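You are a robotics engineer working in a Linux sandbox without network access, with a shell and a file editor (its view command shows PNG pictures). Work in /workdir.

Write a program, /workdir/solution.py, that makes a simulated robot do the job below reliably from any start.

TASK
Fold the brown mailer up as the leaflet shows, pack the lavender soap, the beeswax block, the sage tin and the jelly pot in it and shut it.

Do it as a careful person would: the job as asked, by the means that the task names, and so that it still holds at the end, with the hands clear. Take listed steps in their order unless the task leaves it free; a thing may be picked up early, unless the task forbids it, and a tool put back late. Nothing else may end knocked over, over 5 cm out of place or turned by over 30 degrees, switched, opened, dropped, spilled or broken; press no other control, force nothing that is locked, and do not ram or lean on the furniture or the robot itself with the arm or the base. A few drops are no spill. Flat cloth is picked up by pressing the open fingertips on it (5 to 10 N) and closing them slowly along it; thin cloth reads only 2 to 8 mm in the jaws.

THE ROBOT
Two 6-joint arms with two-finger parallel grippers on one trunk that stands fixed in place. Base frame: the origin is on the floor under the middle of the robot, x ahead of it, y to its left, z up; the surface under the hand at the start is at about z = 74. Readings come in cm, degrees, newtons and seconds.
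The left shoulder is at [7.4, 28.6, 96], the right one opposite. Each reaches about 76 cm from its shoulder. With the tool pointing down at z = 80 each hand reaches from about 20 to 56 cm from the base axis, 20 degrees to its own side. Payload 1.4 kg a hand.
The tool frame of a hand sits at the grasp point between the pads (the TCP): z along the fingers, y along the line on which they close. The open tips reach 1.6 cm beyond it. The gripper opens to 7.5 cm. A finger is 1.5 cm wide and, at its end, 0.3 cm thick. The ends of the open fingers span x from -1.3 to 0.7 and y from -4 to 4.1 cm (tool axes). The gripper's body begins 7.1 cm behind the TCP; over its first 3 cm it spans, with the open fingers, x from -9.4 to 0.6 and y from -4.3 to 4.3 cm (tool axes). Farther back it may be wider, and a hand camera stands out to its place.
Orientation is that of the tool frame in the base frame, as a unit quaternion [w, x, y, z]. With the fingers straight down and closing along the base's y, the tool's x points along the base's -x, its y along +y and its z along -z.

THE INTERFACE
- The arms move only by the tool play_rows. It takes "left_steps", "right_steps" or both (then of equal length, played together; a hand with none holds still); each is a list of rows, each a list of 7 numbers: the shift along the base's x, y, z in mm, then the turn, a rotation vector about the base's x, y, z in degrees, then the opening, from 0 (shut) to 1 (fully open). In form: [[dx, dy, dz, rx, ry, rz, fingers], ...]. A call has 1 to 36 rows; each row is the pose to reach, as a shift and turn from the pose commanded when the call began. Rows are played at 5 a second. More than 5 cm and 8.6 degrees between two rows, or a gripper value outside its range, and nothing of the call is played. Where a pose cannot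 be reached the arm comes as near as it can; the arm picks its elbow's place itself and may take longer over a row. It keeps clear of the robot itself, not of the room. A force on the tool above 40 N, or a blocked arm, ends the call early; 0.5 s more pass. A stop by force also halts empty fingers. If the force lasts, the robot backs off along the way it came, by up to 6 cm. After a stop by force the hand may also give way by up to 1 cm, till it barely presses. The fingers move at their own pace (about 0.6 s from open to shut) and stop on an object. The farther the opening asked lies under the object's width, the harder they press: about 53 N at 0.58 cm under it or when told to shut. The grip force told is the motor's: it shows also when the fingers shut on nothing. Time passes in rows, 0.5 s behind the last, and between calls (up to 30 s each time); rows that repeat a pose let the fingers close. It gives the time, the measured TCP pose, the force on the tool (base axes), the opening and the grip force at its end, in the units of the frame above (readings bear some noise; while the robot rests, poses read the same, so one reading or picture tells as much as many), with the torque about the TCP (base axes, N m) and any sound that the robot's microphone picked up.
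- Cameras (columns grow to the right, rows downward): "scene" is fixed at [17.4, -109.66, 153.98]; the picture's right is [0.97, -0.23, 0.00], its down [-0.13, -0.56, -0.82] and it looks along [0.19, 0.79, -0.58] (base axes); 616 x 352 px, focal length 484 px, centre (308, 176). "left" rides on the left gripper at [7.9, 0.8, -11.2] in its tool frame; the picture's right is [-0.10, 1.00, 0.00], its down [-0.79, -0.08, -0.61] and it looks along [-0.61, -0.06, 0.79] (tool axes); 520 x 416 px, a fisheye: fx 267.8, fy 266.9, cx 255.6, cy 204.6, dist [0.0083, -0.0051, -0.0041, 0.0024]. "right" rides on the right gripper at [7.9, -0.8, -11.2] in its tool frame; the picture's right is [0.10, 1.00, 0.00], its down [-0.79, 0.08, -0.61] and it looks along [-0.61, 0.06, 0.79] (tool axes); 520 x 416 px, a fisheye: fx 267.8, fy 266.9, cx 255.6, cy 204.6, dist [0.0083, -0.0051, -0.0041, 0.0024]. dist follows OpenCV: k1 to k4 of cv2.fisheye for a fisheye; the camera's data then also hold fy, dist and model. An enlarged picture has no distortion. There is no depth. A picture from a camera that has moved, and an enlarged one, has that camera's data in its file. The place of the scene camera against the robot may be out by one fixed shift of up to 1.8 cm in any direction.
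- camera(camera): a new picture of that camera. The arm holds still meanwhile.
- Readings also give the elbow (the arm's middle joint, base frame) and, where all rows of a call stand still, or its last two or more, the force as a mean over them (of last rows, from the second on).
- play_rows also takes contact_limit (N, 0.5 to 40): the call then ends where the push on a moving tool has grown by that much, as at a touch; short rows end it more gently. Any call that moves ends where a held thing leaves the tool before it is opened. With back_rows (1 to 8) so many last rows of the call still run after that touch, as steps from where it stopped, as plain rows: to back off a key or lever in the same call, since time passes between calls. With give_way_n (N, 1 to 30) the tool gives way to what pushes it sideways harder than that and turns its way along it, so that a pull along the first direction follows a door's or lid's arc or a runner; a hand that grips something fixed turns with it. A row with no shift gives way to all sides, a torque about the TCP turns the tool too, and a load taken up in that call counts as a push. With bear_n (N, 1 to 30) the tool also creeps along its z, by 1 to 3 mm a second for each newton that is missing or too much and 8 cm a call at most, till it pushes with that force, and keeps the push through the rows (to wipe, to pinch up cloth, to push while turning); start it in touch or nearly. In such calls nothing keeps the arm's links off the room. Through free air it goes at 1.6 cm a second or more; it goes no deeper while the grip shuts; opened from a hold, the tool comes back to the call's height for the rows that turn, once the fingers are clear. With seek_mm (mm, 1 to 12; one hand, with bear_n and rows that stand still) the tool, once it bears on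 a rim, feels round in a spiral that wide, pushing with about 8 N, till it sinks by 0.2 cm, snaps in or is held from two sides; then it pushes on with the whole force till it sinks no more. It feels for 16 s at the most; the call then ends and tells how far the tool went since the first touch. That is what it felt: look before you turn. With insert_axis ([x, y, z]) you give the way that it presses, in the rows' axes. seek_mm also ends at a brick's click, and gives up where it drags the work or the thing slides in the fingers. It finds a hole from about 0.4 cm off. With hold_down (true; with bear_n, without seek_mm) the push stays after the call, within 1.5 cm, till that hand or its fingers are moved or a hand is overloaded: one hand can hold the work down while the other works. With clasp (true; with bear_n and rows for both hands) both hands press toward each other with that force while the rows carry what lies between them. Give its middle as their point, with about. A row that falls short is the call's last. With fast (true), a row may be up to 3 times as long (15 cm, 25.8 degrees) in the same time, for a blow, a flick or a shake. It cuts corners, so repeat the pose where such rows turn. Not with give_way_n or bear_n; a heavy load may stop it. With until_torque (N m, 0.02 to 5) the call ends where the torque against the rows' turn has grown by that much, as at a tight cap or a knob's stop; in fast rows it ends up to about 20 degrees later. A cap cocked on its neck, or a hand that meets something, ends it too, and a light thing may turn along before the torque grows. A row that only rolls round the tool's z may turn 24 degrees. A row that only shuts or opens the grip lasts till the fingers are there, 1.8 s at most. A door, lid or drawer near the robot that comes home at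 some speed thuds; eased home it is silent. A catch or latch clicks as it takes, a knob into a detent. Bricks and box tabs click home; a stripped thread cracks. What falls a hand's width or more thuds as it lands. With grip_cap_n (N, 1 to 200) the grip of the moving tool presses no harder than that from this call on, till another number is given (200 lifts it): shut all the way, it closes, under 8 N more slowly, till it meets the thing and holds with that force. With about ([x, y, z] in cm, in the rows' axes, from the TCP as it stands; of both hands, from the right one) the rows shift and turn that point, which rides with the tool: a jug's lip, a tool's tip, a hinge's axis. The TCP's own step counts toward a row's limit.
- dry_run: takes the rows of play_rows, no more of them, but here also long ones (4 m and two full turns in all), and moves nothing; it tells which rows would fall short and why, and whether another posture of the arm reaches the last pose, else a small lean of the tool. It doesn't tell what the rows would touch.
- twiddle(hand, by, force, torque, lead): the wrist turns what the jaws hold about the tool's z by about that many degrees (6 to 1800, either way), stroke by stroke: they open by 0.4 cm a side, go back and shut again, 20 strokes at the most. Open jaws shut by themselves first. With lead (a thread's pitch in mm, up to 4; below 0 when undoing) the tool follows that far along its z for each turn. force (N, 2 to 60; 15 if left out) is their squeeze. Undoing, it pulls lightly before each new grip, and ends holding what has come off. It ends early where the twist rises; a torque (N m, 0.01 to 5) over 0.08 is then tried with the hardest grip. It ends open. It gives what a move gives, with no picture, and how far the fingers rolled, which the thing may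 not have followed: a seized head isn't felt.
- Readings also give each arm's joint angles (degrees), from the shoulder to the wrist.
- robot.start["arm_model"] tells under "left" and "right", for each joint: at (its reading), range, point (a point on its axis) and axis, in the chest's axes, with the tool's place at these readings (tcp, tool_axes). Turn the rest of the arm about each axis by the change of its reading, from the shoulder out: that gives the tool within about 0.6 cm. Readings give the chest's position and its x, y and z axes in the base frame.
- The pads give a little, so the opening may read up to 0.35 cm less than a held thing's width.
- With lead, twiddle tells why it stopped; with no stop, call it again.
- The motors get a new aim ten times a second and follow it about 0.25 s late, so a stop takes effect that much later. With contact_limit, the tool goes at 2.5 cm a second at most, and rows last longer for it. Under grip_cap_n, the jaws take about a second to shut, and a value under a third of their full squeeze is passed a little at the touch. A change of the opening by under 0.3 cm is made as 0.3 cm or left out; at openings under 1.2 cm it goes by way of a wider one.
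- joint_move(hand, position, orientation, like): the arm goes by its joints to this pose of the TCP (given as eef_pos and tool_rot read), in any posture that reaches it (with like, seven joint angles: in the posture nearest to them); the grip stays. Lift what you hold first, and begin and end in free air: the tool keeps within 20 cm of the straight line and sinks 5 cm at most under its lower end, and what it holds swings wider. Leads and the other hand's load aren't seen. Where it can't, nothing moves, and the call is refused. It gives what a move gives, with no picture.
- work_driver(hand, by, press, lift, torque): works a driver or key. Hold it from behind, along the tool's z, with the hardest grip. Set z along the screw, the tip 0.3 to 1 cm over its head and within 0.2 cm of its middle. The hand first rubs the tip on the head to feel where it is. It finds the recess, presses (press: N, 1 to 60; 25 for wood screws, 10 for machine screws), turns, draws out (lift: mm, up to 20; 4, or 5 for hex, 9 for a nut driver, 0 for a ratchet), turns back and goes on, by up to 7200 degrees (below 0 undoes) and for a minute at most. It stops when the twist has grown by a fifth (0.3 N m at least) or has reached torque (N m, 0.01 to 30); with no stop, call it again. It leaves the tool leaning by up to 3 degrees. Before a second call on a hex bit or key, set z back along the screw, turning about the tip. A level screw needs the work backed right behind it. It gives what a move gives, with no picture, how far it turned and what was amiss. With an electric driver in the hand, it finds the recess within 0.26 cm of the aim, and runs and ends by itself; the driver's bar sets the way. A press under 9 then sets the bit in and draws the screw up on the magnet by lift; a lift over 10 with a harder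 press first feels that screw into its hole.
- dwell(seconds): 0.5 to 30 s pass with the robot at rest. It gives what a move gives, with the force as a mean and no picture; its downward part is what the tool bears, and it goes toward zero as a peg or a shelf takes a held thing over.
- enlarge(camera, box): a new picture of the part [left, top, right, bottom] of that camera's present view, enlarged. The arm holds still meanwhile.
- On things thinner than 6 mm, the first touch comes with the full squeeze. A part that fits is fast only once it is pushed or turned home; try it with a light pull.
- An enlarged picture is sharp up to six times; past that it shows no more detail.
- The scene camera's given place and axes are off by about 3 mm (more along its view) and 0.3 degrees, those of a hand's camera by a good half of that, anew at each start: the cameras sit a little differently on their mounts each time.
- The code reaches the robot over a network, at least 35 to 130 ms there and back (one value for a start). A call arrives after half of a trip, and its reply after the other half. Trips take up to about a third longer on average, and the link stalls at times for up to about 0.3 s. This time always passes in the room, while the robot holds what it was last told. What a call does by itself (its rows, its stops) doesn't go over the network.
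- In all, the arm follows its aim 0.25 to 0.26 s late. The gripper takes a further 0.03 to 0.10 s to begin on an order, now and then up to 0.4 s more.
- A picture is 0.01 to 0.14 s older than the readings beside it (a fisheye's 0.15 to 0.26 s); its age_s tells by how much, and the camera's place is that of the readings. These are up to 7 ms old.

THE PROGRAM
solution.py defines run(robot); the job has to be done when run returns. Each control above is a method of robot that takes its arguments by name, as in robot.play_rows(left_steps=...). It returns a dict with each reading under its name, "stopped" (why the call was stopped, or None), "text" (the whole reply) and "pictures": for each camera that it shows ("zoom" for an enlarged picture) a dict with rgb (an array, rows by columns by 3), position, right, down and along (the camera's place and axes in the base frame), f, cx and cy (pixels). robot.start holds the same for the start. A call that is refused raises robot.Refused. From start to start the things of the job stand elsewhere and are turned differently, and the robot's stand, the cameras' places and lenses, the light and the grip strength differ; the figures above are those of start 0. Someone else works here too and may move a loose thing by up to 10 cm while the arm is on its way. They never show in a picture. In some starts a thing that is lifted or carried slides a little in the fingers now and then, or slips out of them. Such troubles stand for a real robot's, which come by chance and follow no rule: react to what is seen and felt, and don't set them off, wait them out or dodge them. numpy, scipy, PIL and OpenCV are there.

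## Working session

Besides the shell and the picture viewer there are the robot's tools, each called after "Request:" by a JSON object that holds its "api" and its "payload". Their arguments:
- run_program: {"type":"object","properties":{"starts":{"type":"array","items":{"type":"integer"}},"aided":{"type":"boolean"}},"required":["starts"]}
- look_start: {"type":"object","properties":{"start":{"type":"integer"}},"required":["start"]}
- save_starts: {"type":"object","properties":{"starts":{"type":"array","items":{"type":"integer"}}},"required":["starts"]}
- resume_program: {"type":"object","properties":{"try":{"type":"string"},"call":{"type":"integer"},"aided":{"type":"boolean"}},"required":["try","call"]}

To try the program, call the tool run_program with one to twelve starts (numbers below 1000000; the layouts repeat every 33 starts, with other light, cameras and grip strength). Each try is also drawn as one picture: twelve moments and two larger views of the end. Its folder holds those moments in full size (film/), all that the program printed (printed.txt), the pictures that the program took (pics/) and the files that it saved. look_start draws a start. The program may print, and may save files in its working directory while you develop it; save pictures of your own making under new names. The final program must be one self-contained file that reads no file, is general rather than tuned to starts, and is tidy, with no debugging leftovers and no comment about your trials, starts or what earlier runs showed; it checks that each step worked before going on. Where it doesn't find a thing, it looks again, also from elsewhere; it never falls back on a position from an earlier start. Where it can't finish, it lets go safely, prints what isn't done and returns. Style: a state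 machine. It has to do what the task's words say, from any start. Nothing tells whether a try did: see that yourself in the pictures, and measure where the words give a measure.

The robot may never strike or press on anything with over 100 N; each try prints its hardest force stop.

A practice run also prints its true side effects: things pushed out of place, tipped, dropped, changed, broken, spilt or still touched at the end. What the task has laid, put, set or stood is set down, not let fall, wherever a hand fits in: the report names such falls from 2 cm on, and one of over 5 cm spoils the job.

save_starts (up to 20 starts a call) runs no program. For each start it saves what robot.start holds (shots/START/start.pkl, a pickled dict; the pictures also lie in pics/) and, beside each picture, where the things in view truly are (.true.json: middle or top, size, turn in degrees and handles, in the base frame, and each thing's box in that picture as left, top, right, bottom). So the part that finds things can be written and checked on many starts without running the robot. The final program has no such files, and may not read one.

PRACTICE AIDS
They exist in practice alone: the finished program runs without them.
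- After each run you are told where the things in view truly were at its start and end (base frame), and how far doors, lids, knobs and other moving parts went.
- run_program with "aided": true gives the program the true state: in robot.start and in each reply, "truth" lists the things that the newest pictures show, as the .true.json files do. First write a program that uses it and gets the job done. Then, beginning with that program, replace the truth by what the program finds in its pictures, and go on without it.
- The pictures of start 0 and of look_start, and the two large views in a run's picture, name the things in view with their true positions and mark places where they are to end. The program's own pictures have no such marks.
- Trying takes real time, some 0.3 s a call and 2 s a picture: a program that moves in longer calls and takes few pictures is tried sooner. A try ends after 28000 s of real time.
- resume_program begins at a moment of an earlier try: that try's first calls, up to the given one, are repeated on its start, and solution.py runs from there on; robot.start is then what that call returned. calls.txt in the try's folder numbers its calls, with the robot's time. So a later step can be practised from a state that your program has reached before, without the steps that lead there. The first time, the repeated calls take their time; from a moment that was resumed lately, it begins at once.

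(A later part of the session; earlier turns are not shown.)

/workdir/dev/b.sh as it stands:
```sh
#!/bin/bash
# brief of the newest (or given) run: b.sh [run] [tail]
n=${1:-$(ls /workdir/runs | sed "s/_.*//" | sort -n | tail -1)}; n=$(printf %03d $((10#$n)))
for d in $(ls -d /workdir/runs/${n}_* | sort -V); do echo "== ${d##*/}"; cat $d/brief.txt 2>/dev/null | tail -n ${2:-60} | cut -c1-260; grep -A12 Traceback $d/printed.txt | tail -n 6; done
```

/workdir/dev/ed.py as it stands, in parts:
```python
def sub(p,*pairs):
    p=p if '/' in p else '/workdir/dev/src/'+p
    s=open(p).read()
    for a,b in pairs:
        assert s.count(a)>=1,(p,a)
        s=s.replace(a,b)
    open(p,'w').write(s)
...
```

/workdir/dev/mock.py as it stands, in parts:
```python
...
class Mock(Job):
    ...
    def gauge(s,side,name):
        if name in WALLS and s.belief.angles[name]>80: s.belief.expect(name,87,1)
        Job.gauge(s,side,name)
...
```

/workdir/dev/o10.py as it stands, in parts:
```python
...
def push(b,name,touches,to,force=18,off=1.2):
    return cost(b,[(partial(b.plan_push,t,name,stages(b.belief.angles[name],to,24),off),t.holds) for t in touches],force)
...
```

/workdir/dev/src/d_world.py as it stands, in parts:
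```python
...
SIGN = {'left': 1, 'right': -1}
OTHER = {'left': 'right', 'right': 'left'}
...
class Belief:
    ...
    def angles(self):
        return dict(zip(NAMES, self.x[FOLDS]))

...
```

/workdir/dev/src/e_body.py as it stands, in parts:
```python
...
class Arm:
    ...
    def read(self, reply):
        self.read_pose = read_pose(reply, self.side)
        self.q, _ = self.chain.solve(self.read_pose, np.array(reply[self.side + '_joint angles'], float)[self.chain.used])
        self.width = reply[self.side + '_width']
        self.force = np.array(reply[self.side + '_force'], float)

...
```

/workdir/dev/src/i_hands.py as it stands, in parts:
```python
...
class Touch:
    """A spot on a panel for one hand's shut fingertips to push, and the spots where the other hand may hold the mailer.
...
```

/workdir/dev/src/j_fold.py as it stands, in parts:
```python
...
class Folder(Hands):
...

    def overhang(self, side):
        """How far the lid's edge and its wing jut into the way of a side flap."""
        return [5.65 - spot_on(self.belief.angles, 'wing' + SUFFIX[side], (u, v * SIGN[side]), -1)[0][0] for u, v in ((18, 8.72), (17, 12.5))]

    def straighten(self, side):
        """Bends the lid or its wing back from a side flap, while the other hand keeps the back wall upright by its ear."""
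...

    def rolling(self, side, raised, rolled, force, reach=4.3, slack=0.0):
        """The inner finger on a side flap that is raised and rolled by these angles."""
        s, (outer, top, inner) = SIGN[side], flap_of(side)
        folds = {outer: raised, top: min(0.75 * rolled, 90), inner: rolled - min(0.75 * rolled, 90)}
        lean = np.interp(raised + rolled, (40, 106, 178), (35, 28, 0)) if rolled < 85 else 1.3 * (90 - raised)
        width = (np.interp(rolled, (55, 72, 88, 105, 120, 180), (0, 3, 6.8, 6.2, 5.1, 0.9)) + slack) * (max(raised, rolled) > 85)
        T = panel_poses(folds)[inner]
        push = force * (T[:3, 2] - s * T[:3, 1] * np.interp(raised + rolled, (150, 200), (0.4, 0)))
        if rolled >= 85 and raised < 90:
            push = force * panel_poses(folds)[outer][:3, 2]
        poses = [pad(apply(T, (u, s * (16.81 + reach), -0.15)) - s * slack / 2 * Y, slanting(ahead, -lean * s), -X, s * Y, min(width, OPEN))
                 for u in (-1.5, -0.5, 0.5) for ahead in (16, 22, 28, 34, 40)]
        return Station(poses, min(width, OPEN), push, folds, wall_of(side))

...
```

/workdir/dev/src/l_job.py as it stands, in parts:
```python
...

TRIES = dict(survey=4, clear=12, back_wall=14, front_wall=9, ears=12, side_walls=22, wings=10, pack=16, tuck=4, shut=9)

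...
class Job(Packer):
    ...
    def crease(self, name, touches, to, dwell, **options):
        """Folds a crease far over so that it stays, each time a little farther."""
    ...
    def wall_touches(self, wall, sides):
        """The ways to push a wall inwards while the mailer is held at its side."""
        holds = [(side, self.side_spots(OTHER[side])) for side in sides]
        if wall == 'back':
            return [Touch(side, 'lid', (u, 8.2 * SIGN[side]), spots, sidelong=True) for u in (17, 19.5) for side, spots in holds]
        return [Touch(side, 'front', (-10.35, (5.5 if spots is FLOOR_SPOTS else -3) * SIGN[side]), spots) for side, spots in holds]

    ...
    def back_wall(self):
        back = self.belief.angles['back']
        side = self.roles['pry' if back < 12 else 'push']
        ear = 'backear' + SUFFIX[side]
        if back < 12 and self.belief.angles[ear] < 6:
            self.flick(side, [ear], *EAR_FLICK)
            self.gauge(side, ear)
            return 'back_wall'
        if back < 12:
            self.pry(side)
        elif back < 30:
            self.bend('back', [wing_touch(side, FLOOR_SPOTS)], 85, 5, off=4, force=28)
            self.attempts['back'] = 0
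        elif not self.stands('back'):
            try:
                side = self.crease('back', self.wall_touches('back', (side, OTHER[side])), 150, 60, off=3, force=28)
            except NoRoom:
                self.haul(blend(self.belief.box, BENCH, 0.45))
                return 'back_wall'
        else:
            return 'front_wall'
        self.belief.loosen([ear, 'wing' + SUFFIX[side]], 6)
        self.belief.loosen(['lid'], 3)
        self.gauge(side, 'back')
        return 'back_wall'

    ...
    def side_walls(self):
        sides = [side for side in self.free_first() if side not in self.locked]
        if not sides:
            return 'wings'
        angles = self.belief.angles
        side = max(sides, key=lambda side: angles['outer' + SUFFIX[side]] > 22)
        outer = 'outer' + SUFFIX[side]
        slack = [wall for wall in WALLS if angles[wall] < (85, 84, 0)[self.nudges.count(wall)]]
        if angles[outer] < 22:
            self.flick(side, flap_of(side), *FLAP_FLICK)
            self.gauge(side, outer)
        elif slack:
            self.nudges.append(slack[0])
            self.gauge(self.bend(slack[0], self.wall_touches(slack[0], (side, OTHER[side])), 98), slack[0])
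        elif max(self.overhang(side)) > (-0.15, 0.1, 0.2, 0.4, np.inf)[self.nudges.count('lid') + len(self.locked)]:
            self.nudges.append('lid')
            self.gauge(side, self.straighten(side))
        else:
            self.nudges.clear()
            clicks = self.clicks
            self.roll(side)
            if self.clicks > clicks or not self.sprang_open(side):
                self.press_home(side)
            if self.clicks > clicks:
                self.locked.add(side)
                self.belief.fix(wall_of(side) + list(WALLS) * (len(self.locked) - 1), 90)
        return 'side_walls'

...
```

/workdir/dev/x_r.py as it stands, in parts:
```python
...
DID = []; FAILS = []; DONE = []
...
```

```bash
cd /workdir/dev && cat src/i_hands.py
```

```text
# ---------------------------------------------------------------- holding, pushing and pinching card

SUFFIX = {'left': 'L', 'right': 'R'}
WALLS = ('front', 'back')
MOMENT = dict(front=31, back=31, lid=28, tuck=22, frontear=9, backear=9, wing=17, outer=20)
ELASTIC, KEPT = 14.0, 0.66
UPRIGHT = ATTITUDES[ATTITUDES[:, 2, 2] < -0.7]
SIDELONG = {side: np.array([hand(0 * Z, slanting(ahead, -lean * SIGN[side]), heading(back))[:3, :3]
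                            for ahead in range(-20, 51, 10) for lean in (57, 62) for back in (160, 180, 200)]) for side in SIDES}
FLOOR_HALF, RIM = np.array([6.15, 9.83]), 6.6
FLOOR_SPOTS = [(u, v, CARD) for u in (-2.5, 0, 2.5) for v in (-6, -3, 0, 3, 6)]


def crease_of(angles, name):
    T = panel_poses(angles)[name]
    return apply(T, PANELS[name][1]), T[:3, :3] @ PANELS[name][2]


def spot_on(angles, panel, spot, sense=1):
    """A point on a panel's outer face, and the direction of the push that folds it; with sense -1 the inner face."""
    T = panel_poses(angles)[panel]
    return apply(T, [*spot, CARD * (sense < 0)]), sense * T[:3, 2]


def lever(angles, crease, point, towards):
    origin, axis = crease_of(angles, crease)
    return np.cross(point - origin, towards) @ axis


def tipping(spots, force, way):
    """For each spot that is held down with this force: a cost that grows as a push comes near to tipping or turning the mailer."""
    point, push = apply(way.T, TIP * Z), way.push
    load = force + 1.0 - push[2]
    centre = (force * spots[:, :2] - push[2] * point[:2] + push[:2] * (point[2] - 0.6 * spots[:, 2:])) / load
    turning = np.abs(np.cross(point - spots, push * (1, 1, 0))[:, 2]) / (5 * load)
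    margin = (FLOOR_HALF - np.abs(centre)) / np.clip(FLOOR_HALF - np.abs(spots[:, :2]), 0.1, 3.5)
    return penalty(margin.min(axis=1)) * (point[2] > 2) + turning ** 2


def wall_of(side):
    """The panels that make up a finished side wall."""
    return [name + SUFFIX[side] for name in ('outer', 'top', 'inner', 'frontear', 'backear')]


def pinching(spots, directions):
    """Poses (flat blank's frame) that pinch the card at these spots, the fingers pointing in these directions."""
    return np.array([hand(np.r_[spot, CARD / 2] + TIP * heading(a), heading(a), heading(a + b))
                     for spot in spots for a in directions for b in (90, -90)])


def stages(first, last, step):
    return np.linspace(first, last, 2 + int(abs(last - first) / step))


def rest_of(most):
    """The angle to which a crease springs back after it was held for a while at this one."""
    return KEPT * max(most - ELASTIC, 0)


class Touch:
    """A spot on a panel for one hand's shut fingertips to push, and the spots where the other hand may hold the mailer.
    A sidelong finger comes in from the side, under the lid's wing."""

    def __init__(self, side, panel, spot, holds, sidelong=False):
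        self.side, self.panel, self.spot, self.holds, self.sidelong = side, panel, spot, holds, sidelong
        self.attitudes = SIDELONG[side] if sidelong else ATTITUDES
        self.spare = ('wing' + SUFFIX[side], 'lid', 'backear' + SUFFIX[side]) if sidelong else ()
        self.sense = 1

    def at(self, angles):
        return spot_on(angles, self.panel, self.spot, self.sense)

    def entry(self, T):
        return shifted(T, (0, (17.5 - abs(self.spot[1])) * SIGN[self.side], 0.6)) if self.sidelong else drawn_back(T, 4.0)


class Hands(Lookout):
    """One hand holds the mailer down while the other pushes or turns a panel. Poses are in the mailer's frame."""

    def __init__(self, robot):
        super().__init__(robot)
        self.holder, self.pinches, self.locked, self.working = None, False, set(), []
        self.most, self.attempts = dict.fromkeys(NAMES, 0.0), dict.fromkeys(NAMES, 0)

    def approach(self, course):
        if course.cost >= AWKWARD:
            raise NoRoom(f'the {course.side} hand finds no room')
        self.belief.nudged(0.15, 0.5)
        self.arrive(course.side, course.ways[0])
        self.working = [name for name, angle in self.belief.angles.items()
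                        if any(abs(station.folds.get(name, angle) - angle) > 12 for station in course.stations)]

    def free_first(self):
        return sorted(SIDES, key=lambda side: side == self.holder)

    def side_spots(self, side, height=RIM):
        """Where the mailer can be held at one side: at this height of the finished wall, or on its flap while that lies flat."""
        if side in self.locked:
            return [(u, 9.5 * SIGN[side], height) for u in (-3, -1.5, 0, 1.5, 3)]
        flat = self.belief.angles['outer' + SUFFIX[side]] < 8
        return [(u, v * SIGN[side], CARD) for u in (-3, -1.5, 0, 1.2) for v in (13, 14.3)] if flat else FLOOR_SPOTS

    def plan_hold(self, course, spots, force):
        """How the other hand can press on one of these spots, or pinch a wall there, clear of a course; no stations if it does so already."""
        side, pinch = OTHER[course.side], CARD < spots[0][2] < RIM
        surroundings = dict(others=self.swept(course), cloud=self.wake(course))

        def holding(poses):
            places = poses[:, :3, 3] + TIP * poses[:, :3, 2]
            on_floor = (np.abs(places[:, :2]) < FLOOR_HALF).all(axis=1) & (not pinch)
            off_centre = (np.abs(places[:, 0]) < FLOOR_HALF[0]) * (places[:, 0] / (4 + places[:, 2])) ** 2
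            unsteady = np.where(on_floor, np.max([tipping(places, force, way) for way in course.ways], axis=0), off_centre)
            return Station(poses, 3.0 * pinch, -force * Z, spare=wall_of(side) * pinch, dislike=unsteady + (3 - 2 * pinch) * (1 + poses[:, 2, 2]))

        if self.holder == side and cdist([self.tip(side)], spots).min() < 2.2:
            cost = self.awkwardness(side, holding(self.meant(side)[None]), **surroundings)[0]
            if cost < 1.4:
                return Course(side, [], [], cost)
        if pinch:
            down = holding(np.array([hand(spot, leaning(0, ahead), back * X) for spot in spots for ahead in range(0, 45, 7) for back in (-1, 1)]))
        else:
            down = holding(np.vstack([touching(np.array(spot), -Z, UPRIGHT) for spot in spots]))
        return self.plan_rigid(side, [down, Station(shifted(down.poses, (3 + down.grip / 2) * Z), down.grip)], **surroundings)

    def touch_down(self, side, T):
        """Lowers the shut fingertips from just above a pose till they rest on the card."""
        self.go({side: shifted(T, 0.7 * Z)}, speed=1.0)
        self.settle([side], 0.15, 2)
        self.go({side: [shifted(T, -0.4 * Z), Way(shifted(T, -0.2 * Z), None, -4 * Z)]}, speed=0.7)

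    def bear_down(self, side, force, pinches=False):
        if not self.go({side: Way(self.here(side), None, -force * Z)}):
            raise Trouble(f'the {side} hand cannot bear down on the mailer')
        self.holder, self.pinches = side, pinches
        self.busy.add(side)
        self.check_hold()

    def hold(self, course, force, lying=True):
        """Presses the mailer on the table; lying tells whether it lies flat there already."""
        side = course.side
        if course.cost >= AWKWARD:
            raise NoRoom(f'the {side} hand finds no place to hold the mailer')
        if course.stations:
            down, above = course.ways
            self.let_go()
            (self.arrive if lying else self.bring)(side, above)
            if down.grip:
                self.go({side: down.T}, speed=1.2)
                self.settle([side], 0.2, 2)
                self.grip(side, 0)
            else:
                self.touch_down(side, down.T)
                if lying:
                    self.felt(side, TABLE + apply(down.T, TIP * Z)[2] - np.abs(down.T[2, :2]) @ (0.6, 0.3))
            self.bear_down(side, force, down.grip > 0)

    def check_hold(self):
        side = self.holder
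        if side and self.meant(side)[2, 3] - self.here(side)[2, 3] > 1.5:
            raise Trouble(f'the {side} hand slid off the mailer')

    def let_go(self):
        if self.holder:
            side, self.holder = self.holder, None
            self.busy.discard(side)
            T = self.here(side)
            if self.pinches:
                self.go({side: T})
                self.grip(side, 3.0)
            self.go({side: [T, shifted(T, (3 + 2 * self.pinches) * Z)]}, speed=1.2)
            self.belief.loosen([wall for wall in WALLS if self.belief.angles[wall] > 50], 2.5)

    def choose(self, options, force):
        """Of several (planner of a course, spots to hold), the course and the hold that both hands can do best."""
        plans = []
        for planner, spots in options:
            course = planner()
            if course.cost < AWKWARD:
                plans.append((course, self.plan_hold(course, spots, force)))
                if max(part.cost for part in plans[-1]) < 1.0:
                    break
        if not plans:
            raise NoRoom('the hands find no room')
        return min(plans, key=lambda plan: max(part.cost for part in plan))

    def prepare(self, options, force=18):
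        course, hold = self.choose(options, force)
        self.hold(hold, force)
        self.approach(course)
        return course

    def shove(self, side, path, speed=1.0):
        """One hand pushes along its ways while the holder leans against the level part of the push."""
        paths = {side: path}
        if self.holder:
            T, down = self.meant(self.holder), self.arms[self.holder].push[2]
            paths[self.holder] = [Way(T, None, (*(-0.6 * way.push[:2]), down)) for way in path]
        if not self.go(paths, speed=speed):
            raise Trouble(f'the {side} hand was stopped')
        self.check_hold()

    def spring(self, crease, angle, sense=1):
        """The moment (N cm) with which a crease resists at this angle."""
        full = MOMENT[crease.rstrip('LR')]
        if sense < 0:
            return full * np.clip((self.belief.angles[crease] - 10 - angle) / 40, 0, 1)
        most = max(angle, self.most[crease])
        return full * np.clip((angle - rest_of(most)) / max(most - rest_of(most), 13), 0, 1)

    def creased(self, crease, angle, held=False):
        """Notes how far a crease was bent; gives the angle at which it should come to rest."""
        self.most[crease] = max(self.most[crease], angle - 2 - (0 if held else 0.12 * angle))
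        return min(rest_of(self.most[crease]), angle)

    def loaded(self, touch, folds):
        """Fold angles and force as a touch holds the first of these folds; the other creases give."""
        angles, crease = {**self.belief.angles, **folds}, next(iter(folds))
        point, towards = touch.at(angles)
        force = self.spring(crease, angles[crease], touch.sense) / abs(lever(angles, crease, point, towards))
        braced = touch.sense < 0 or len(self.locked) == 2
        for name in np.array(NAMES)[ANCESTORS[NAMES.index(touch.panel)]]:
            if name not in folds:
                stiffness = 13 if braced and name == 'back' else MOMENT[name.rstrip('LR')] / 11
                angles[name] += np.clip(force * lever(angles, name, point, towards) / stiffness, -11, 11)
        return angles, force

    def finger_station(self, touch, folds, off=0.0, attitudes=None):
        """A fingertip on its spot, or off cm before it."""
        attitudes = touch.attitudes if attitudes is None else attitudes
        angles, force = ({**self.belief.angles, **folds}, 0) if off else self.loaded(touch, folds)
        point, towards = touch.at(angles)
        point = np.maximum(point - off * towards, (-np.inf, -np.inf, 0.9 if touch.sidelong else 1.1))
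        facing = attitudes[:, :, 2] @ towards
        dislike = (0.15 + 0.04 * force) * np.sqrt(np.maximum(1 - facing ** 2, 0)) + (0.6 if touch.sidelong else 2.5) * np.maximum(0.15 - facing, 0)
        dislike += (np.maximum(-0.45 - facing, 0) / 0.15) ** 2
        return Station(touching(point, towards, attitudes), 0, force * towards, angles, touch.spare, dislike)

    def plan_push(self, touch, crease, angles, off):
        """A fingertip's course through these angles of a crease."""
        before = self.finger_station(touch, {crease: angles[0]}, off)
        stations = [Station(touch.entry(before.poses), folds=before.folds), before] + [self.finger_station(touch, {crease: a}) for a in angles]
        course = self.plan_supple(touch.side, stations)
        course.touch = touch
        return course

    def reached(self, touch, crease, angle):
        """The angle to which the fingertip, as it reads, has pushed a crease that should be at this one."""
        angles = self.loaded(touch, {crease: angle})[0]
        point, towards = touch.at(angles)
        origin, axis = crease_of(angles, crease)
        contact = self.tip(touch.side) + np.abs(towards @ self.here(touch.side)[:3, :2]) @ (0.6, 0.3) * towards
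        return angle + angle_about(axis, point - origin, contact - origin)

    def bend(self, crease, touches, to, dwell=0, off=1.2, force=18):
        """Pushes a crease round to an angle by one of these touches; gives the hand that did."""
        sense = np.sign(to - self.belief.angles[crease])

        def start():
            return self.belief.angles[crease] - sense * min(1.5 * self.belief.doubts[crease], 10)

        angles = stages(start(), to, 24)
        for touch in touches:
            touch.sense = sense
        course = self.prepare([(partial(self.plan_push, touch, crease, angles, off), touch.holds) for touch in touches], force)
        side, touch, first = course.side, course.touch, start()

        def way(angle, off=0.0):
            k = np.interp(sense * angle, sense * angles, range(len(angles)))
            i = min(int(k), len(angles) - 2)
            attitude = blend(course.ways[i + 2].T, course.ways[i + 3].T, k - i)[None, :3, :3]
            return self.finger_station(touch, {crease: angle}, off, attitude).way(0)

        self.go({side: self.finger_station(touch, {crease: first}, off, course.ways[1].T[None, :3, :3]).way(0)}, speed=1.0)
        self.shove(side, [way(a) for a in stages(first, to, 12)])
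        aim, got = to, self.reached(touch, crease, to)
        for _ in range(3):
            step, before = np.clip(1.2 * (to - got), -10, 10), got
            if sense * step < 4:
                break
            aim += step
            self.shove(side, [way(aim)])
            got = self.reached(touch, crease, to)
            if (got - before) / step < 0.45:
                break
        for waited in range(0, dwell, 30):
            self.robot.dwell(seconds=min(dwell - waited, 30))
        if sense > 0:
            rest = self.creased(crease, got, dwell > 0)
        else:
            rest = got + 9 + 0.4 * max(first - ELASTIC - got, 0)
            self.most[crease] = min(self.most[crease], ELASTIC + (rest + 16) / KEPT)
        self.shove(side, [way(a) for a in stages(to, rest - 3 * sense, 12)[1:]] + [way(rest - 3 * sense, off)], speed=1.2)
        self.reach_for(side, touch.entry(self.meant(side)))
        self.belief.expect(crease, rest, 7)
        self.belief.nudged(0.3, 1)
        return side

    def plan_twist(self, side, panel, spots, directions, steps, places=None):
        """A pinch on a panel that can stay as it is through these changes of the folds, with the mailer at these places."""
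        wall = panel.startswith('outer')
        spare = wall_of(side) if wall else [panel]
        grips, angles = shifted(pinching(spots, directions), 0.35 * wall * Z), self.belief.angles
        places = places or [None] * len(steps)
        first, last = panel_poses(angles)[panel] @ grips, panel_poses({**angles, **steps[-1]})[panel] @ grips
        stations = ([Station(drawn_back(first, 5.5), 3.0), Station(first, 3.0, spare=spare)]
                    + [Station(panel_poses({**angles, **folds})[panel] @ grips, CARD, folds=folds, spare=spare, place=place)
                       for folds, place in zip(steps, places)]
                    + [Station(drawn_back(last, 4.0), 2.0, folds=steps[-1], spare=spare, place=places[-1])])
        course = self.plan_rigid(side, stations)
        course.panel, course.pinch = panel, grips[course.picks[0]]
        return course

    def twist(self, course, steps):
        self.go({course.side: [panel_poses({**self.belief.angles, **folds})[course.panel] @ course.pinch for folds in steps]}, speed=1.2)

    def seize(self, course):
        self.twist(course, [{}])
        self.settle([course.side], 0.2)
        self.grip(course.side, 0)
        self.busy.add(course.side)

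    def release(self, side, distance=7.5):
        self.grip(side, 2.0)
        self.busy.discard(side)
        self.reach_for(side, drawn_back(self.meant(side), distance))
```

```bash
cd /workdir/dev && cat x_r.py && cat mock.py | head -80 && sed -n 1,120p src/a_geom.py
```

```text
import traceback
SHORT = lambda k: k.replace('frontear', 'fe').replace('backear', 'be').replace('outer', 'o').replace('inner', 'i').replace('wing', 'w').replace('top', 't')
TRUE, TOLD = {}, {}
_add = Log.add
def add(s, name, kw, r):
    _add(s, name, kw, r)
    for t in r.get('truth', []): TRUE[t['name']] = t
Log.add = add
def summary(b):
    m, a = truth_of({'truth': list(TRUE.values())}); out = []; B = b.belief
    if m:
        p = (*m['centre'][:2], wrap(m['yaw'] + 90), m['tilt'])
        if np.abs(np.subtract(p, TOLD.get('box', (0,) * 4)) * (1, 1, .3, .3)).max() > .8: TOLD['box'] = p; out.append('BOX %.1f %.1f %d' % p[:3] + (' t%d' % p[3]) * (p[3] > 1))
        e = np.r_[B.box[:2, 3] - p[:2], wrap(yaw_of(B.box) - p[2])]
        if np.abs(e * (1, 1, .4)).max() > 1.5: out.append('boxerr%s' % e)
    for k, v in B.angles.items():
        t = a.get(k, v)
        if abs(t - TOLD.get(k, 0)) > 4 or abs(t - v) > 5: TOLD[k] = t; out.append('%s %d' % (SHORT(k), round(t)) + ('(b%d)' % round(v)) * int(abs(t - v) > 3))
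    for g in b.things:
        t = TRUE.get(g.name); k = g.name.split()[1]
        if t and g.pose is not None:
            e = np.r_[g.pose[:2, 3] - t['centre'][:2], 0 if g.round else wrap(yaw_of(g.pose) - t['yaw'], 180) / 10]; p = (*t['centre'], t['tilt'] / 10, *e)
            if np.abs(np.subtract(p, TOLD.setdefault(k, (*p[:4], 0, 0, 0)))).max() > 2:
                TOLD[k] = p; c = apply(inverse(flat_pose(*m['centre'][:2], m['yaw'] + 90)), t['centre']) if m else np.zeros(3) + 99
                out.append('%s %s' % (k.upper(), 'in%s' % c if abs(c[:2]).max() < 10 else np.array(t['centre'])) + (' t%d' % t['tilt']) * (t['tilt'] > 2) + (' err%s' % e) * int(np.abs(e).max() > 1.5))
    return re.sub(r' +', ' ', ' '.join(out)).replace('[ ', '[').replace(' ]', ']')
DID = []; FAILS = []; DONE = []
def noted(name):
    f = getattr(Job, name)
    def w(self, *a, **k):
        c = self.clicks; DID.append(name + ''.join(':' + (x[0] if x in SIDES else SHORT(x)) for x in a[:1] if isinstance(x, str))); r = f(self, *a, **k)
        if self.clicks > c: DID[-1] += '=%d' % (self.clicks - c)
        return r
    setattr(Job, name, w)
for _n in 'flick pry bend haul scoop_front roll press_home straighten turn_wing turn_tuck shut_lid reopen press_lid'.split(): noted(_n)
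class Stop(Exception): pass
STOP = globals().get('STOP')
def staged(name):
    f = getattr(Job, name)
    def w(self):
        if name != 'recover':
            self.state = name; save_state(self, str(self.robot.n))
            if name == STOP: raise Stop()
        n = self.robot.n; DID.clear()
        try: r = f(self)
        except Exception as e:
            brief('#%d %s' % (n, name), *DID, '!! #%d' % self.robot.n, type(e).__name__[:3], str(e)[:110], '@', '<'.join([x.name for x in traceback.extract_tb(e.__traceback__) if x.name != 'w'][:0:-1]), '|', summary(self))
            FAILS.append(self.state)
            if FAILS.count(self.state) >= (5 if self.state in ('clear', 'pack') else 3) and isinstance(e, Trouble): raise Stop()
            raise
        if self.robot.n > n: brief('#%d %s' % (n, name), *DID, '|', summary(self)); DONE.append(tuple(DID))
        if DID and DONE[-3 - ('flick' in DID[0]):].count(tuple(DID)) >= 3 + ('flick' in DID[0]) + (name == 'back_wall' and 'bend' in DID[0]): raise Stop()
        if DID and (DONE.count(tuple(DID)) == 6 or sum(d[0] == DID[0] for d in DONE if d and d[0][:4] == 'roll') == 3): raise Stop()
        return r
    setattr(Job, name, w)
for _n in list(TRIES) + ['recover']: staged(_n)
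def run(robot):
    t = time.time()
    if 'STATE' in globals():
        b = resume(robot, Job); first = b.state; b.survey = lambda: first
        for x in b.robot.last.get('truth', []): TRUE[x['name']] = x
        summary(b)
    else: b = Job(Log(robot))
    try: b.work()
    except Stop: pass
    brief('END #%d cpu %.0f real %.0f' % (b.robot.n, time.process_time(), time.time() - t))
# runs the job on a perfect, blind robot: mock.py [layouts...]
from off import *
import sys,multiprocessing as mp,traceback
class Quiet:
    Refused=KeyError; n=0; last={'text':'','stopped':None}
    def dwell(s,**k): pass
class Mock(Job):
    def play(s,plans,**o):
        for side,plan in plans.items():
            a=s.arms[side]; a.aim,a.lead,a.push,a.grip=plan[-1]; a.q=a.aim.copy(); a.width=a.grip
            if a.grip<.9 and side in s.locked and abs(abs(s.tip(side)[1])-9.5)<.5 and s.tip(side)[2]<6: a.width=.9
        s.robot.n+=1
        return True
    def anchor(s,side): pass
    def shoot(s,side): return {'side':side}
    def digest(s,shot,least=0):
        for n,d in s.belief.doubts.items(): s.belief.reset(FOLDS.start+NAMES.index(n),min(d,1))
        return .8
    def felt(s,*a): pass
    def spot(s,*a): return np.eye(4)
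    def check_grip(s): pass
    def fit_held(s,shot): pass
    def sight(s,shot): return None,np.eye(4)
    def roll(s,side): Job.roll(s,side); s.clicks+=2
    def gauge(s,side,name):
        if name in WALLS and s.belief.angles[name]>80: s.belief.expect(name,87,1)
        Job.gauge(s,side,name)
    def hold(s,c,*a,**k): s.log.append('h%.1f'%c.cost); Job.hold(s,c,*a,**k)
    def approach(s,c): s.log.append('%s%.1f'%(c.side[0],c.cost)); Job.approach(s,c)
for _n in ('check_packed','check_place'): setattr(Mock,_n,lambda s,*a:True)
Mock.parking_places=lambda s,g,count=5:[inverse(s.belief.box)@flat_pose(x,42*np.sign(g.pose[1,3]-s.belief.box[1,3]),0) for x in ((36,) if g.round else (47,))]
def mocked(b):
    b.__class__=Mock; b.robot=Quiet(); b.log=[]; b.working=[]; b.pinches=getattr(b,"pinches",False); b.overview=[]; return b
def play_out(b,state,stop=None):
    out=[]
    for _ in range(70):
        if state in ('done',stop): break
        t=time.process_time(); b.log=[]
        try: new=getattr(b,state)()
        except Exception as e:
            out.append('%s %s !! %r %s'%(state,' '.join(b.log),e,'<'.join('%s:%d'%(x.name,x.lineno) for x in traceback.extract_tb(e.__traceback__)[:0:-1]))); break
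        if b.log: out.append('%s %s (%ds)'%(state[:5],' '.join(b.log),time.process_time()-t))
        state=new
    return ' | '.join(out)
def one(a):
    run,tag=a.split(':'); b=mocked(load(run,tag)); return a+' '+play_out(b,b.state)
if __name__=='__main__':
    for r in mp.Pool(2).imap(one,sys.argv[1:]): print(r)
import contextlib
import copy
import itertools
import re
from functools import partial

import numpy as np
import cv2
from scipy.optimize import least_squares
from scipy.spatial import cKDTree
from scipy.spatial.distance import cdist
from scipy.spatial.transform import Rotation as Rot

TABLE = 74.0
CARD = 0.28
OPEN = 7.5
TIP = 1.6
X, Y, Z = np.eye(3)


# ---------------------------------------------------------------- poses

def unit(v):
    v = np.asarray(v, float)
    return v / np.linalg.norm(v)


def turn(axis, degrees):
    return cv2.Rodrigues(unit(axis) * np.radians(degrees))[0]


def turns(axis, degrees):
    return Rot.from_rotvec(np.radians(degrees)[:, None] * axis)


def angle_about(axis, a, b):
    """Degrees about a unit axis from the direction a to the direction b."""
    return np.degrees(np.arctan2(np.cross(a, b) @ axis, (a * b).sum(axis=-1) - (a @ axis) * (b @ axis)))


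def rotvec(R):
    return Rot.from_matrix(R).as_rotvec()


def pose(R=None, p=(0, 0, 0)):
    T = np.eye(4)
    if R is not None:
        T[:3, :3] = R
    T[:3, 3] = p
    return T


def inverse(T):
    return pose(T[:3, :3].T, -T[:3, :3].T @ T[:3, 3])


def apply(T, points):
    return np.asarray(points, float) @ T[:3, :3].T + T[:3, 3]


def about(point, axis, degrees):
    R = turn(axis, degrees)
    return pose(R, np.asarray(point, float) - R @ point)


def twist(x):
    """Pose from a shift (cm) and a rotation vector (radians)."""
    return pose(cv2.Rodrigues(np.asarray(x[3:6], float))[0], x[:3])


def untwist(T):
    return np.r_[T[:3, 3], rotvec(T[:3, :3])]


def blend(A, B, s):
    R = cv2.Rodrigues(s * rotvec(B[:3, :3] @ A[:3, :3].T))[0] @ A[:3, :3]
    return pose(R, A[:3, 3] + s * (B[:3, 3] - A[:3, 3]))


def gap(A, B):
    """Distance (cm) and angle (degrees) between two poses."""
    return (np.linalg.norm(A[:3, 3] - B[:3, 3]),
            np.degrees(np.linalg.norm(rotvec(B[:3, :3] @ A[:3, :3].T))))


def flat_pose(x, y, yaw, z=TABLE):
    return pose(turn(Z, yaw), (x, y, z))


def yaw_of(T):
    return np.degrees(np.arctan2(T[1, 0], T[0, 0]))


def heading(degrees):
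    return np.array([np.cos(np.radians(degrees)), np.sin(np.radians(degrees)), 0.0])


def shifted(T, shift):
    return pose(p=shift) @ T


def wrap(degrees, period=360.0):
    return (degrees + period / 2) % period - period / 2


# ---------------------------------------------------------------- the mailer
# Mailer frame: origin under the middle of the floor, x towards the lid, y to
# the left. Every panel is given as it lies in the flat blank.

def mirrored(half):
    return half + [(u, -v) for u, v in reversed(half)]


def make_panels():
    """name: (parent, point on the crease, axis of the fold, outline)."""
    panels = {
        'floor': (None, (0, 0), X, mirrored([(-6.15, 9.83), (6.15, 9.83)])),
        'front': ('floor', (-6.15, 0), Y, mirrored([(-11.35, .3), (-11.7, .8), (-12.38, 1.05), (-12.38, 9.5), (-6.15, 9.5)])),
        'back': ('floor', (6.15, 0), -Y, mirrored([(6.15, 9.5), (12.42, 9.5)])),
        'lid': ('back', (12.42, 0), -Y, mirrored([(12.42, 8.72), (24.38, 8.72)])),
```

```bash
cd /workdir/dev && ./b.sh 090 200 | awk '/start|back_wall|side_walls/' | grep -v "flick" | cut -c1-150 | head -130
```

```text
== 090_start1
#39 back_wall pry:r | back 17
#76 back_wall bend:back | back 41 wR 7
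#98 back_wall bend:back | back 88 lid 12 beL -8 beR -2
#294 side_walls bend:front | front 88
#316 side_walls bend:back | back 88
#339 side_walls roll:r | BOX 43.1 1.2 0 back 88(b78) lid 12(b7) oR 52 tR 24(b30) iR 65(b35) wR 20(b4)
#363 side_walls bend:back | BOX 41.7 1.2 -4 wR 14
#379 side_walls bend:wR | back 65
#403 side_walls bend:wR | back 57(b64) lid 9(b0) wL 1(b-21)
#430 side_walls bend:wR | back 48(b54) lid 9(b0) wR 14(b8)
== 090_start3
#85 back_wall pry:l | back 18
#121 back_wall bend:back | BOX 33.3 4.4 -28 back 43 wR 7
#144 back_wall bend:back haul | BOX 36.8 2.6 -16
#159 back_wall bend:back | back 85 lid 9 beL -2
#361 side_walls bend:front | front 89
#381 side_walls bend:back | back 86
#401 side_walls roll:r=2 press_home:r | oR 90 tR 90 iR 90
#451 side_walls roll:l=2 press_home:l | oL 90 tL 91 iL 89
== 090_start5
#83 back_wall pry:r | back 21
#120 back_wall bend:back | back 42
#143 back_wall bend:back | back 85 lid 8 beR -2
#343 side_walls bend:front | front 89
#366 side_walls bend:back | back 86
#388 side_walls roll:r=2 press_home:r | oR 90 tR 94(b90) iR 86(b90)
#432 side_walls roll:l=2 press_home:l | oL 90 tL 79(b90) iL 100(b90)
== 090_start10
#68 back_wall pry:l | back 18
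#105 back_wall bend:back | back 43
#126 back_wall bend:back | back 88 lid 4 beL -8 beR -12(b-6)
#323 side_walls bend:front | front 88
#345 side_walls bend:back | back 88
#366 side_walls roll:r=2 press_home:r | oR 90 tR 84(b90) iR 95(b90)
#412 side_walls roll:l=2 press_home:l | oL 90 tL 88 iL 92 beL 90 tR 85(b90) iR 96(b90)
== 090_start11
#65 back_wall pry:l | BOX 44.7 6.0 32 back 30
#100 back_wall bend:back | back 41
#122 back_wall bend:back | back 85 lid 8 beL -2
#352 side_walls bend:front | front 88
#372 side_walls bend:back | back 86
#394 side_walls roll:r=2 press_home:r | oR 90 tR 92 iR 88 feR 90
#441 side_walls roll:l=2 press_home:l | oL 90 tL 90 iL 90
== 090_start12
#64 back_wall pry:r | back 24
#100 back_wall bend:back | back 42
#125 back_wall bend:back haul | BOX 33.7 0.2 14
#144 back_wall bend:back | back 85 lid 8 beR -2
#388 side_walls bend:front | front 88
#408 side_walls bend:back | back 72(b87)
#429 side_walls roll:r=2 press_home:r | back 72(b88) oR 90 tR 94(b90) iR 86(b90) feR 90
#478 side_walls roll:l=2 press_home:l | oL 90 tL 89 iL 90 beL 90
== 090_start13
#140 back_wall pry:l | back 19(b59)
#181 back_wall bend:back | back 9
#204 back_wall pry:l | back 20(b29) beL 12(b2)
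#240 back_wall bend:back | back 40 beL 12(b6)
#264 back_wall bend:back | back 84 lid 5 beL -2
#288 back_wall bend:back | back 88 lid 14(b11) beR -8 wR 1(b-8)
#475 side_walls bend:front | front 88
#496 side_walls bend:back | back 88
#513 side_walls roll:r | BOX 42.1 0.0 2 boxerr[-1.1 0. -5.5] front 88(b95) back 88(b78) oR 52 tR 24(b30) iR 65(b34) beR 89 wR 16(b-1)
#537 side_walls bend:back | BOX 40.7 -0.1 -4 tR 23(b32) iR 65(b38) wR 12(b-1)
== 090_start17
#126 back_wall pry:l | back 17
#163 back_wall bend:back | back 40 wR 11
#188 back_wall bend:back | back 85 lid 8 beL -2
#214 back_wall bend:back | lid 15
#423 side_walls bend:front | front 89
#442 side_walls bend:back | back 87
#462 side_walls roll:r | lid 15(b3) oR 52 tR 33 iR 72 feR 90(b94)
#482 side_walls roll:r | BOX 42.0 -0.5 2 lid 15(b3)
#504 side_walls roll:r | lid 15(b4)
== 090_start21
#124 back_wall pry:r | back 23
#157 back_wall bend:back | back 42
#178 back_wall bend:back | back 85 lid 7 beR -2
#375 side_walls bend:front | front 89
#396 side_walls bend:back | back 86
#418 side_walls roll:r=2 press_home:r | oR 90 tR 94(b90) iR 86(b90) feR 90
#464 side_walls roll:l=2 press_home:l | oL 90 tL 92 iL 87
== 090_start23
#153 back_wall pry:r | back 29
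#190 back_wall bend:back | back 43
#213 back_wall bend:back | back 85 lid 9(b5) beL -1(b6) beR -3
#466 side_walls bend:front | front 89
#486 side_walls bend:back | back 86
#507 side_walls roll:r=2 press_home:r | oR 90 tR 94(b90) iR 85(b90) feR 90
#553 side_walls roll:l=2 press_home:l | oL 90 tL 91 iL 89
```

```bash
cd /workdir/dev && cp -r src old/src_090b && python3 - <<'E'
from ed import *
import re
s=open('src/j_fold.py').read()
a=s.index("    def overhang(self, side):"); b=s.index("    def rolling(self")
open('src/j_fold.py','w').write(s[:a]+s[b:])
sub('l_job.py',
("""        elif max(self.overhang(side)) > (-0.15, 0.1, 0.2, 0.4, np.inf)[self.nudges.count('lid') + len(self.locked)]:
            self.nudges.append('lid')
            self.gauge(side, self.straighten(side))
""",""),
('''        """The ways to push a wall inwards while the mailer is held at its side."""
''','''        """The ways to push a wall inwards while the mailer is held at its side. Only a low back wall is pushed by the lid, which bends."""
'''),
("""            return [Touch(side, 'lid', (u, 8.2 * SIGN[side]), spots, sidelong=True) for u in (17, 19.5) for side, spots in holds]
""","""            places = (('lid', 17), ('lid', 19.5)) if self.belief.angles[wall] < HALF_UP else (('back', 11.2), ('lid', 14))
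            return [Touch(side, panel, (u, 8.2 * SIGN[side]), spots, sidelong=True) for panel, u in places for side, spots in holds]
"""),
("""            try:
                side = self.crease('back', self.wall_touches('back', (side, OTHER[side])), 150, 60, off=3, force=28)
""","""            push, to, dwell = (self.bend, 126, 5) if back < HALF_UP else (self.crease, 150, 60)
            try:
                side = push('back', self.wall_touches('back', (side, OTHER[side])), to, dwell, off=3, force=28)
"""),
("TRIES = dict(survey=4, clear=12, back_wall=14,","HALF_UP = 55\nTRIES = dict(survey=4, clear=12, back_wall=16,"),
)
s=open('x_r.py').read()
s=s.replace(" straighten turn_wing"," turn_wing").replace("(name == 'back_wall' and 'bend' in DID[0]): raise","2 * (name == 'back_wall' and 'bend' in DID[0]): raise").replace("DONE.count(tuple(DID)) == 6","DONE.count(tuple(DID)) == 8")
open('x_r.py','w').write(s)
E
python3 build.py x_t.py x_r.py && time python3 mock.py 090_start1:39 090_start13:140 090_start3:85 090_start12:64 2>&1 | cut -c1-900
```

```text
NO ATTRIBUTE berth
NO ATTRIBUTE flare
NO ATTRIBUTE scene
090_start1:39 back_ h0.2 r0.2 h0.2 (3s) | back_ h0.3 r1.0 (2s) | back_ h0.5 r0.5 (3s) | back_ h0.6 r0.4 (3s) | front r0.0 r0.3 (5s) | front r0.2 h0.3 l1.2 (5s) | ears h0.3 l0.4 (3s) | ears h0.4 l1.6 (2s) | ears h0.4 r0.5 (3s) | ears h0.5 r1.2 (2s) | side_ h0.4 r0.0 (1s) | side_ h0.2 r0.3 (3s) | side_ h0.2 r0.0 r0.1 (1s) | side_ h0.3 l0.4 (2s) | side_ h0.9 l0.0 l0.2 (1s) | wings h0.6 l0.1 (2s) | wings h0.6 l0.2 (4s) | wings h0.5 r0.1 (3s) | wings h1.6 r0.2 (5s) | tuck h0.5 l0.3 (1s) | shut r0.0 l0.1 (2s)
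090_start13:140 back_ h0.2 l0.2 h0.2 (2s) | back_ h0.3 r1.0 (2s) | back_ h0.6 r0.4 (3s) | back_ h0.5 r0.4 (2s) | front r0.0 r0.1 (5s) | front r0.1 h0.3 l1.2 (5s) | ears h0.3 l0.5 (3s) | ears h0.3 l1.1 (2s) | ears h0.4 r0.4 (3s) | ears h0.5 r1.1 (2s) | side_ h0.5 r0.0 (1s) | side_ h0.2 r0.3 (3s) | side_ h0.2 r0.0 r0.1 (1s) | side_ h0.3 l0.4 (2s) | side_ h1.0 l0.0 l0.2 (2s) | wings h0.6 l0.1 (2s) | wings h0.6 l0.2 (4s) | wings h0.5 r0.1 (3s) | wings h1.6 r0.2 (5s) | tuck h0.5 l0.2 (1s) | shut l0.0 r0.1 (2s)
090_start3:85 back_ h0.1 l0.8 h0.2 (2s) | back_ h0.6 r0.9 (2s) | back_ h0.5 r0.8 (2s) | back_ h0.6 r0.6 (0s) | front r0.0 r0.1 (4s) | front r0.1 h0.3 l1.2 (5s) | ears h0.3 l0.5 (3s) | ears h0.3 l1.6 (2s) | ears h0.4 r0.4 (3s) | ears h0.5 r1.2 (2s) | side_ h0.5 r0.0 (1s) | side_ h0.2 r0.3 (3s) | side_ h0.2 r0.0 r0.1 (1s) | side_ h0.3 l0.4 (2s) | side_ h0.7 l0.0 l0.2 (1s) | wings h0.6 l0.1 (2s) | wings h0.6 l0.2 (4s) | wings h0.5 r0.1 (3s) | wings h1.6 r0.2 (5s) | tuck h0.5 l0.2 (1s) | shut l0.0 r0.1 (2s)
090_start12:64 back_ h0.2 r0.2 h0.8 (3s) | back_ h0.7 l1.0 (2s) | back_ h136.3 l0.1 (3s) | back_ h0.6 l0.4 (2s) | back_ h0.6 l0.4 (2s) | front l0.0 l0.2 (4s) | front l0.1 h0.3 l1.2 (5s) | ears h0.3 l0.4 (3s) | ears h0.4 l1.8 (2s) | ears h0.4 r0.6 (3s) | ears h0.5 r1.4 (2s) | side_ h0.4 r0.0 (1s) | side_ h0.2 r0.4 (3s) | side_ h0.2 r0.0 r0.1 (1s) | side_ h0.3 l0.4 (2s) | side_ h1.0 l0.0 l0.2 (3s) | wings h0.6 l0.1 (2s) | wings h0.6 l0.2 (4s) | wings h0.5 r0.1 (3s) | wings h1.6 r0.2 (5s) | tuck h0.5 l0.4 (1s) | shut r0.0 l0.1 (2s)
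real	2m39.819s
user	5m5.584s
sys	0m0.820s
```

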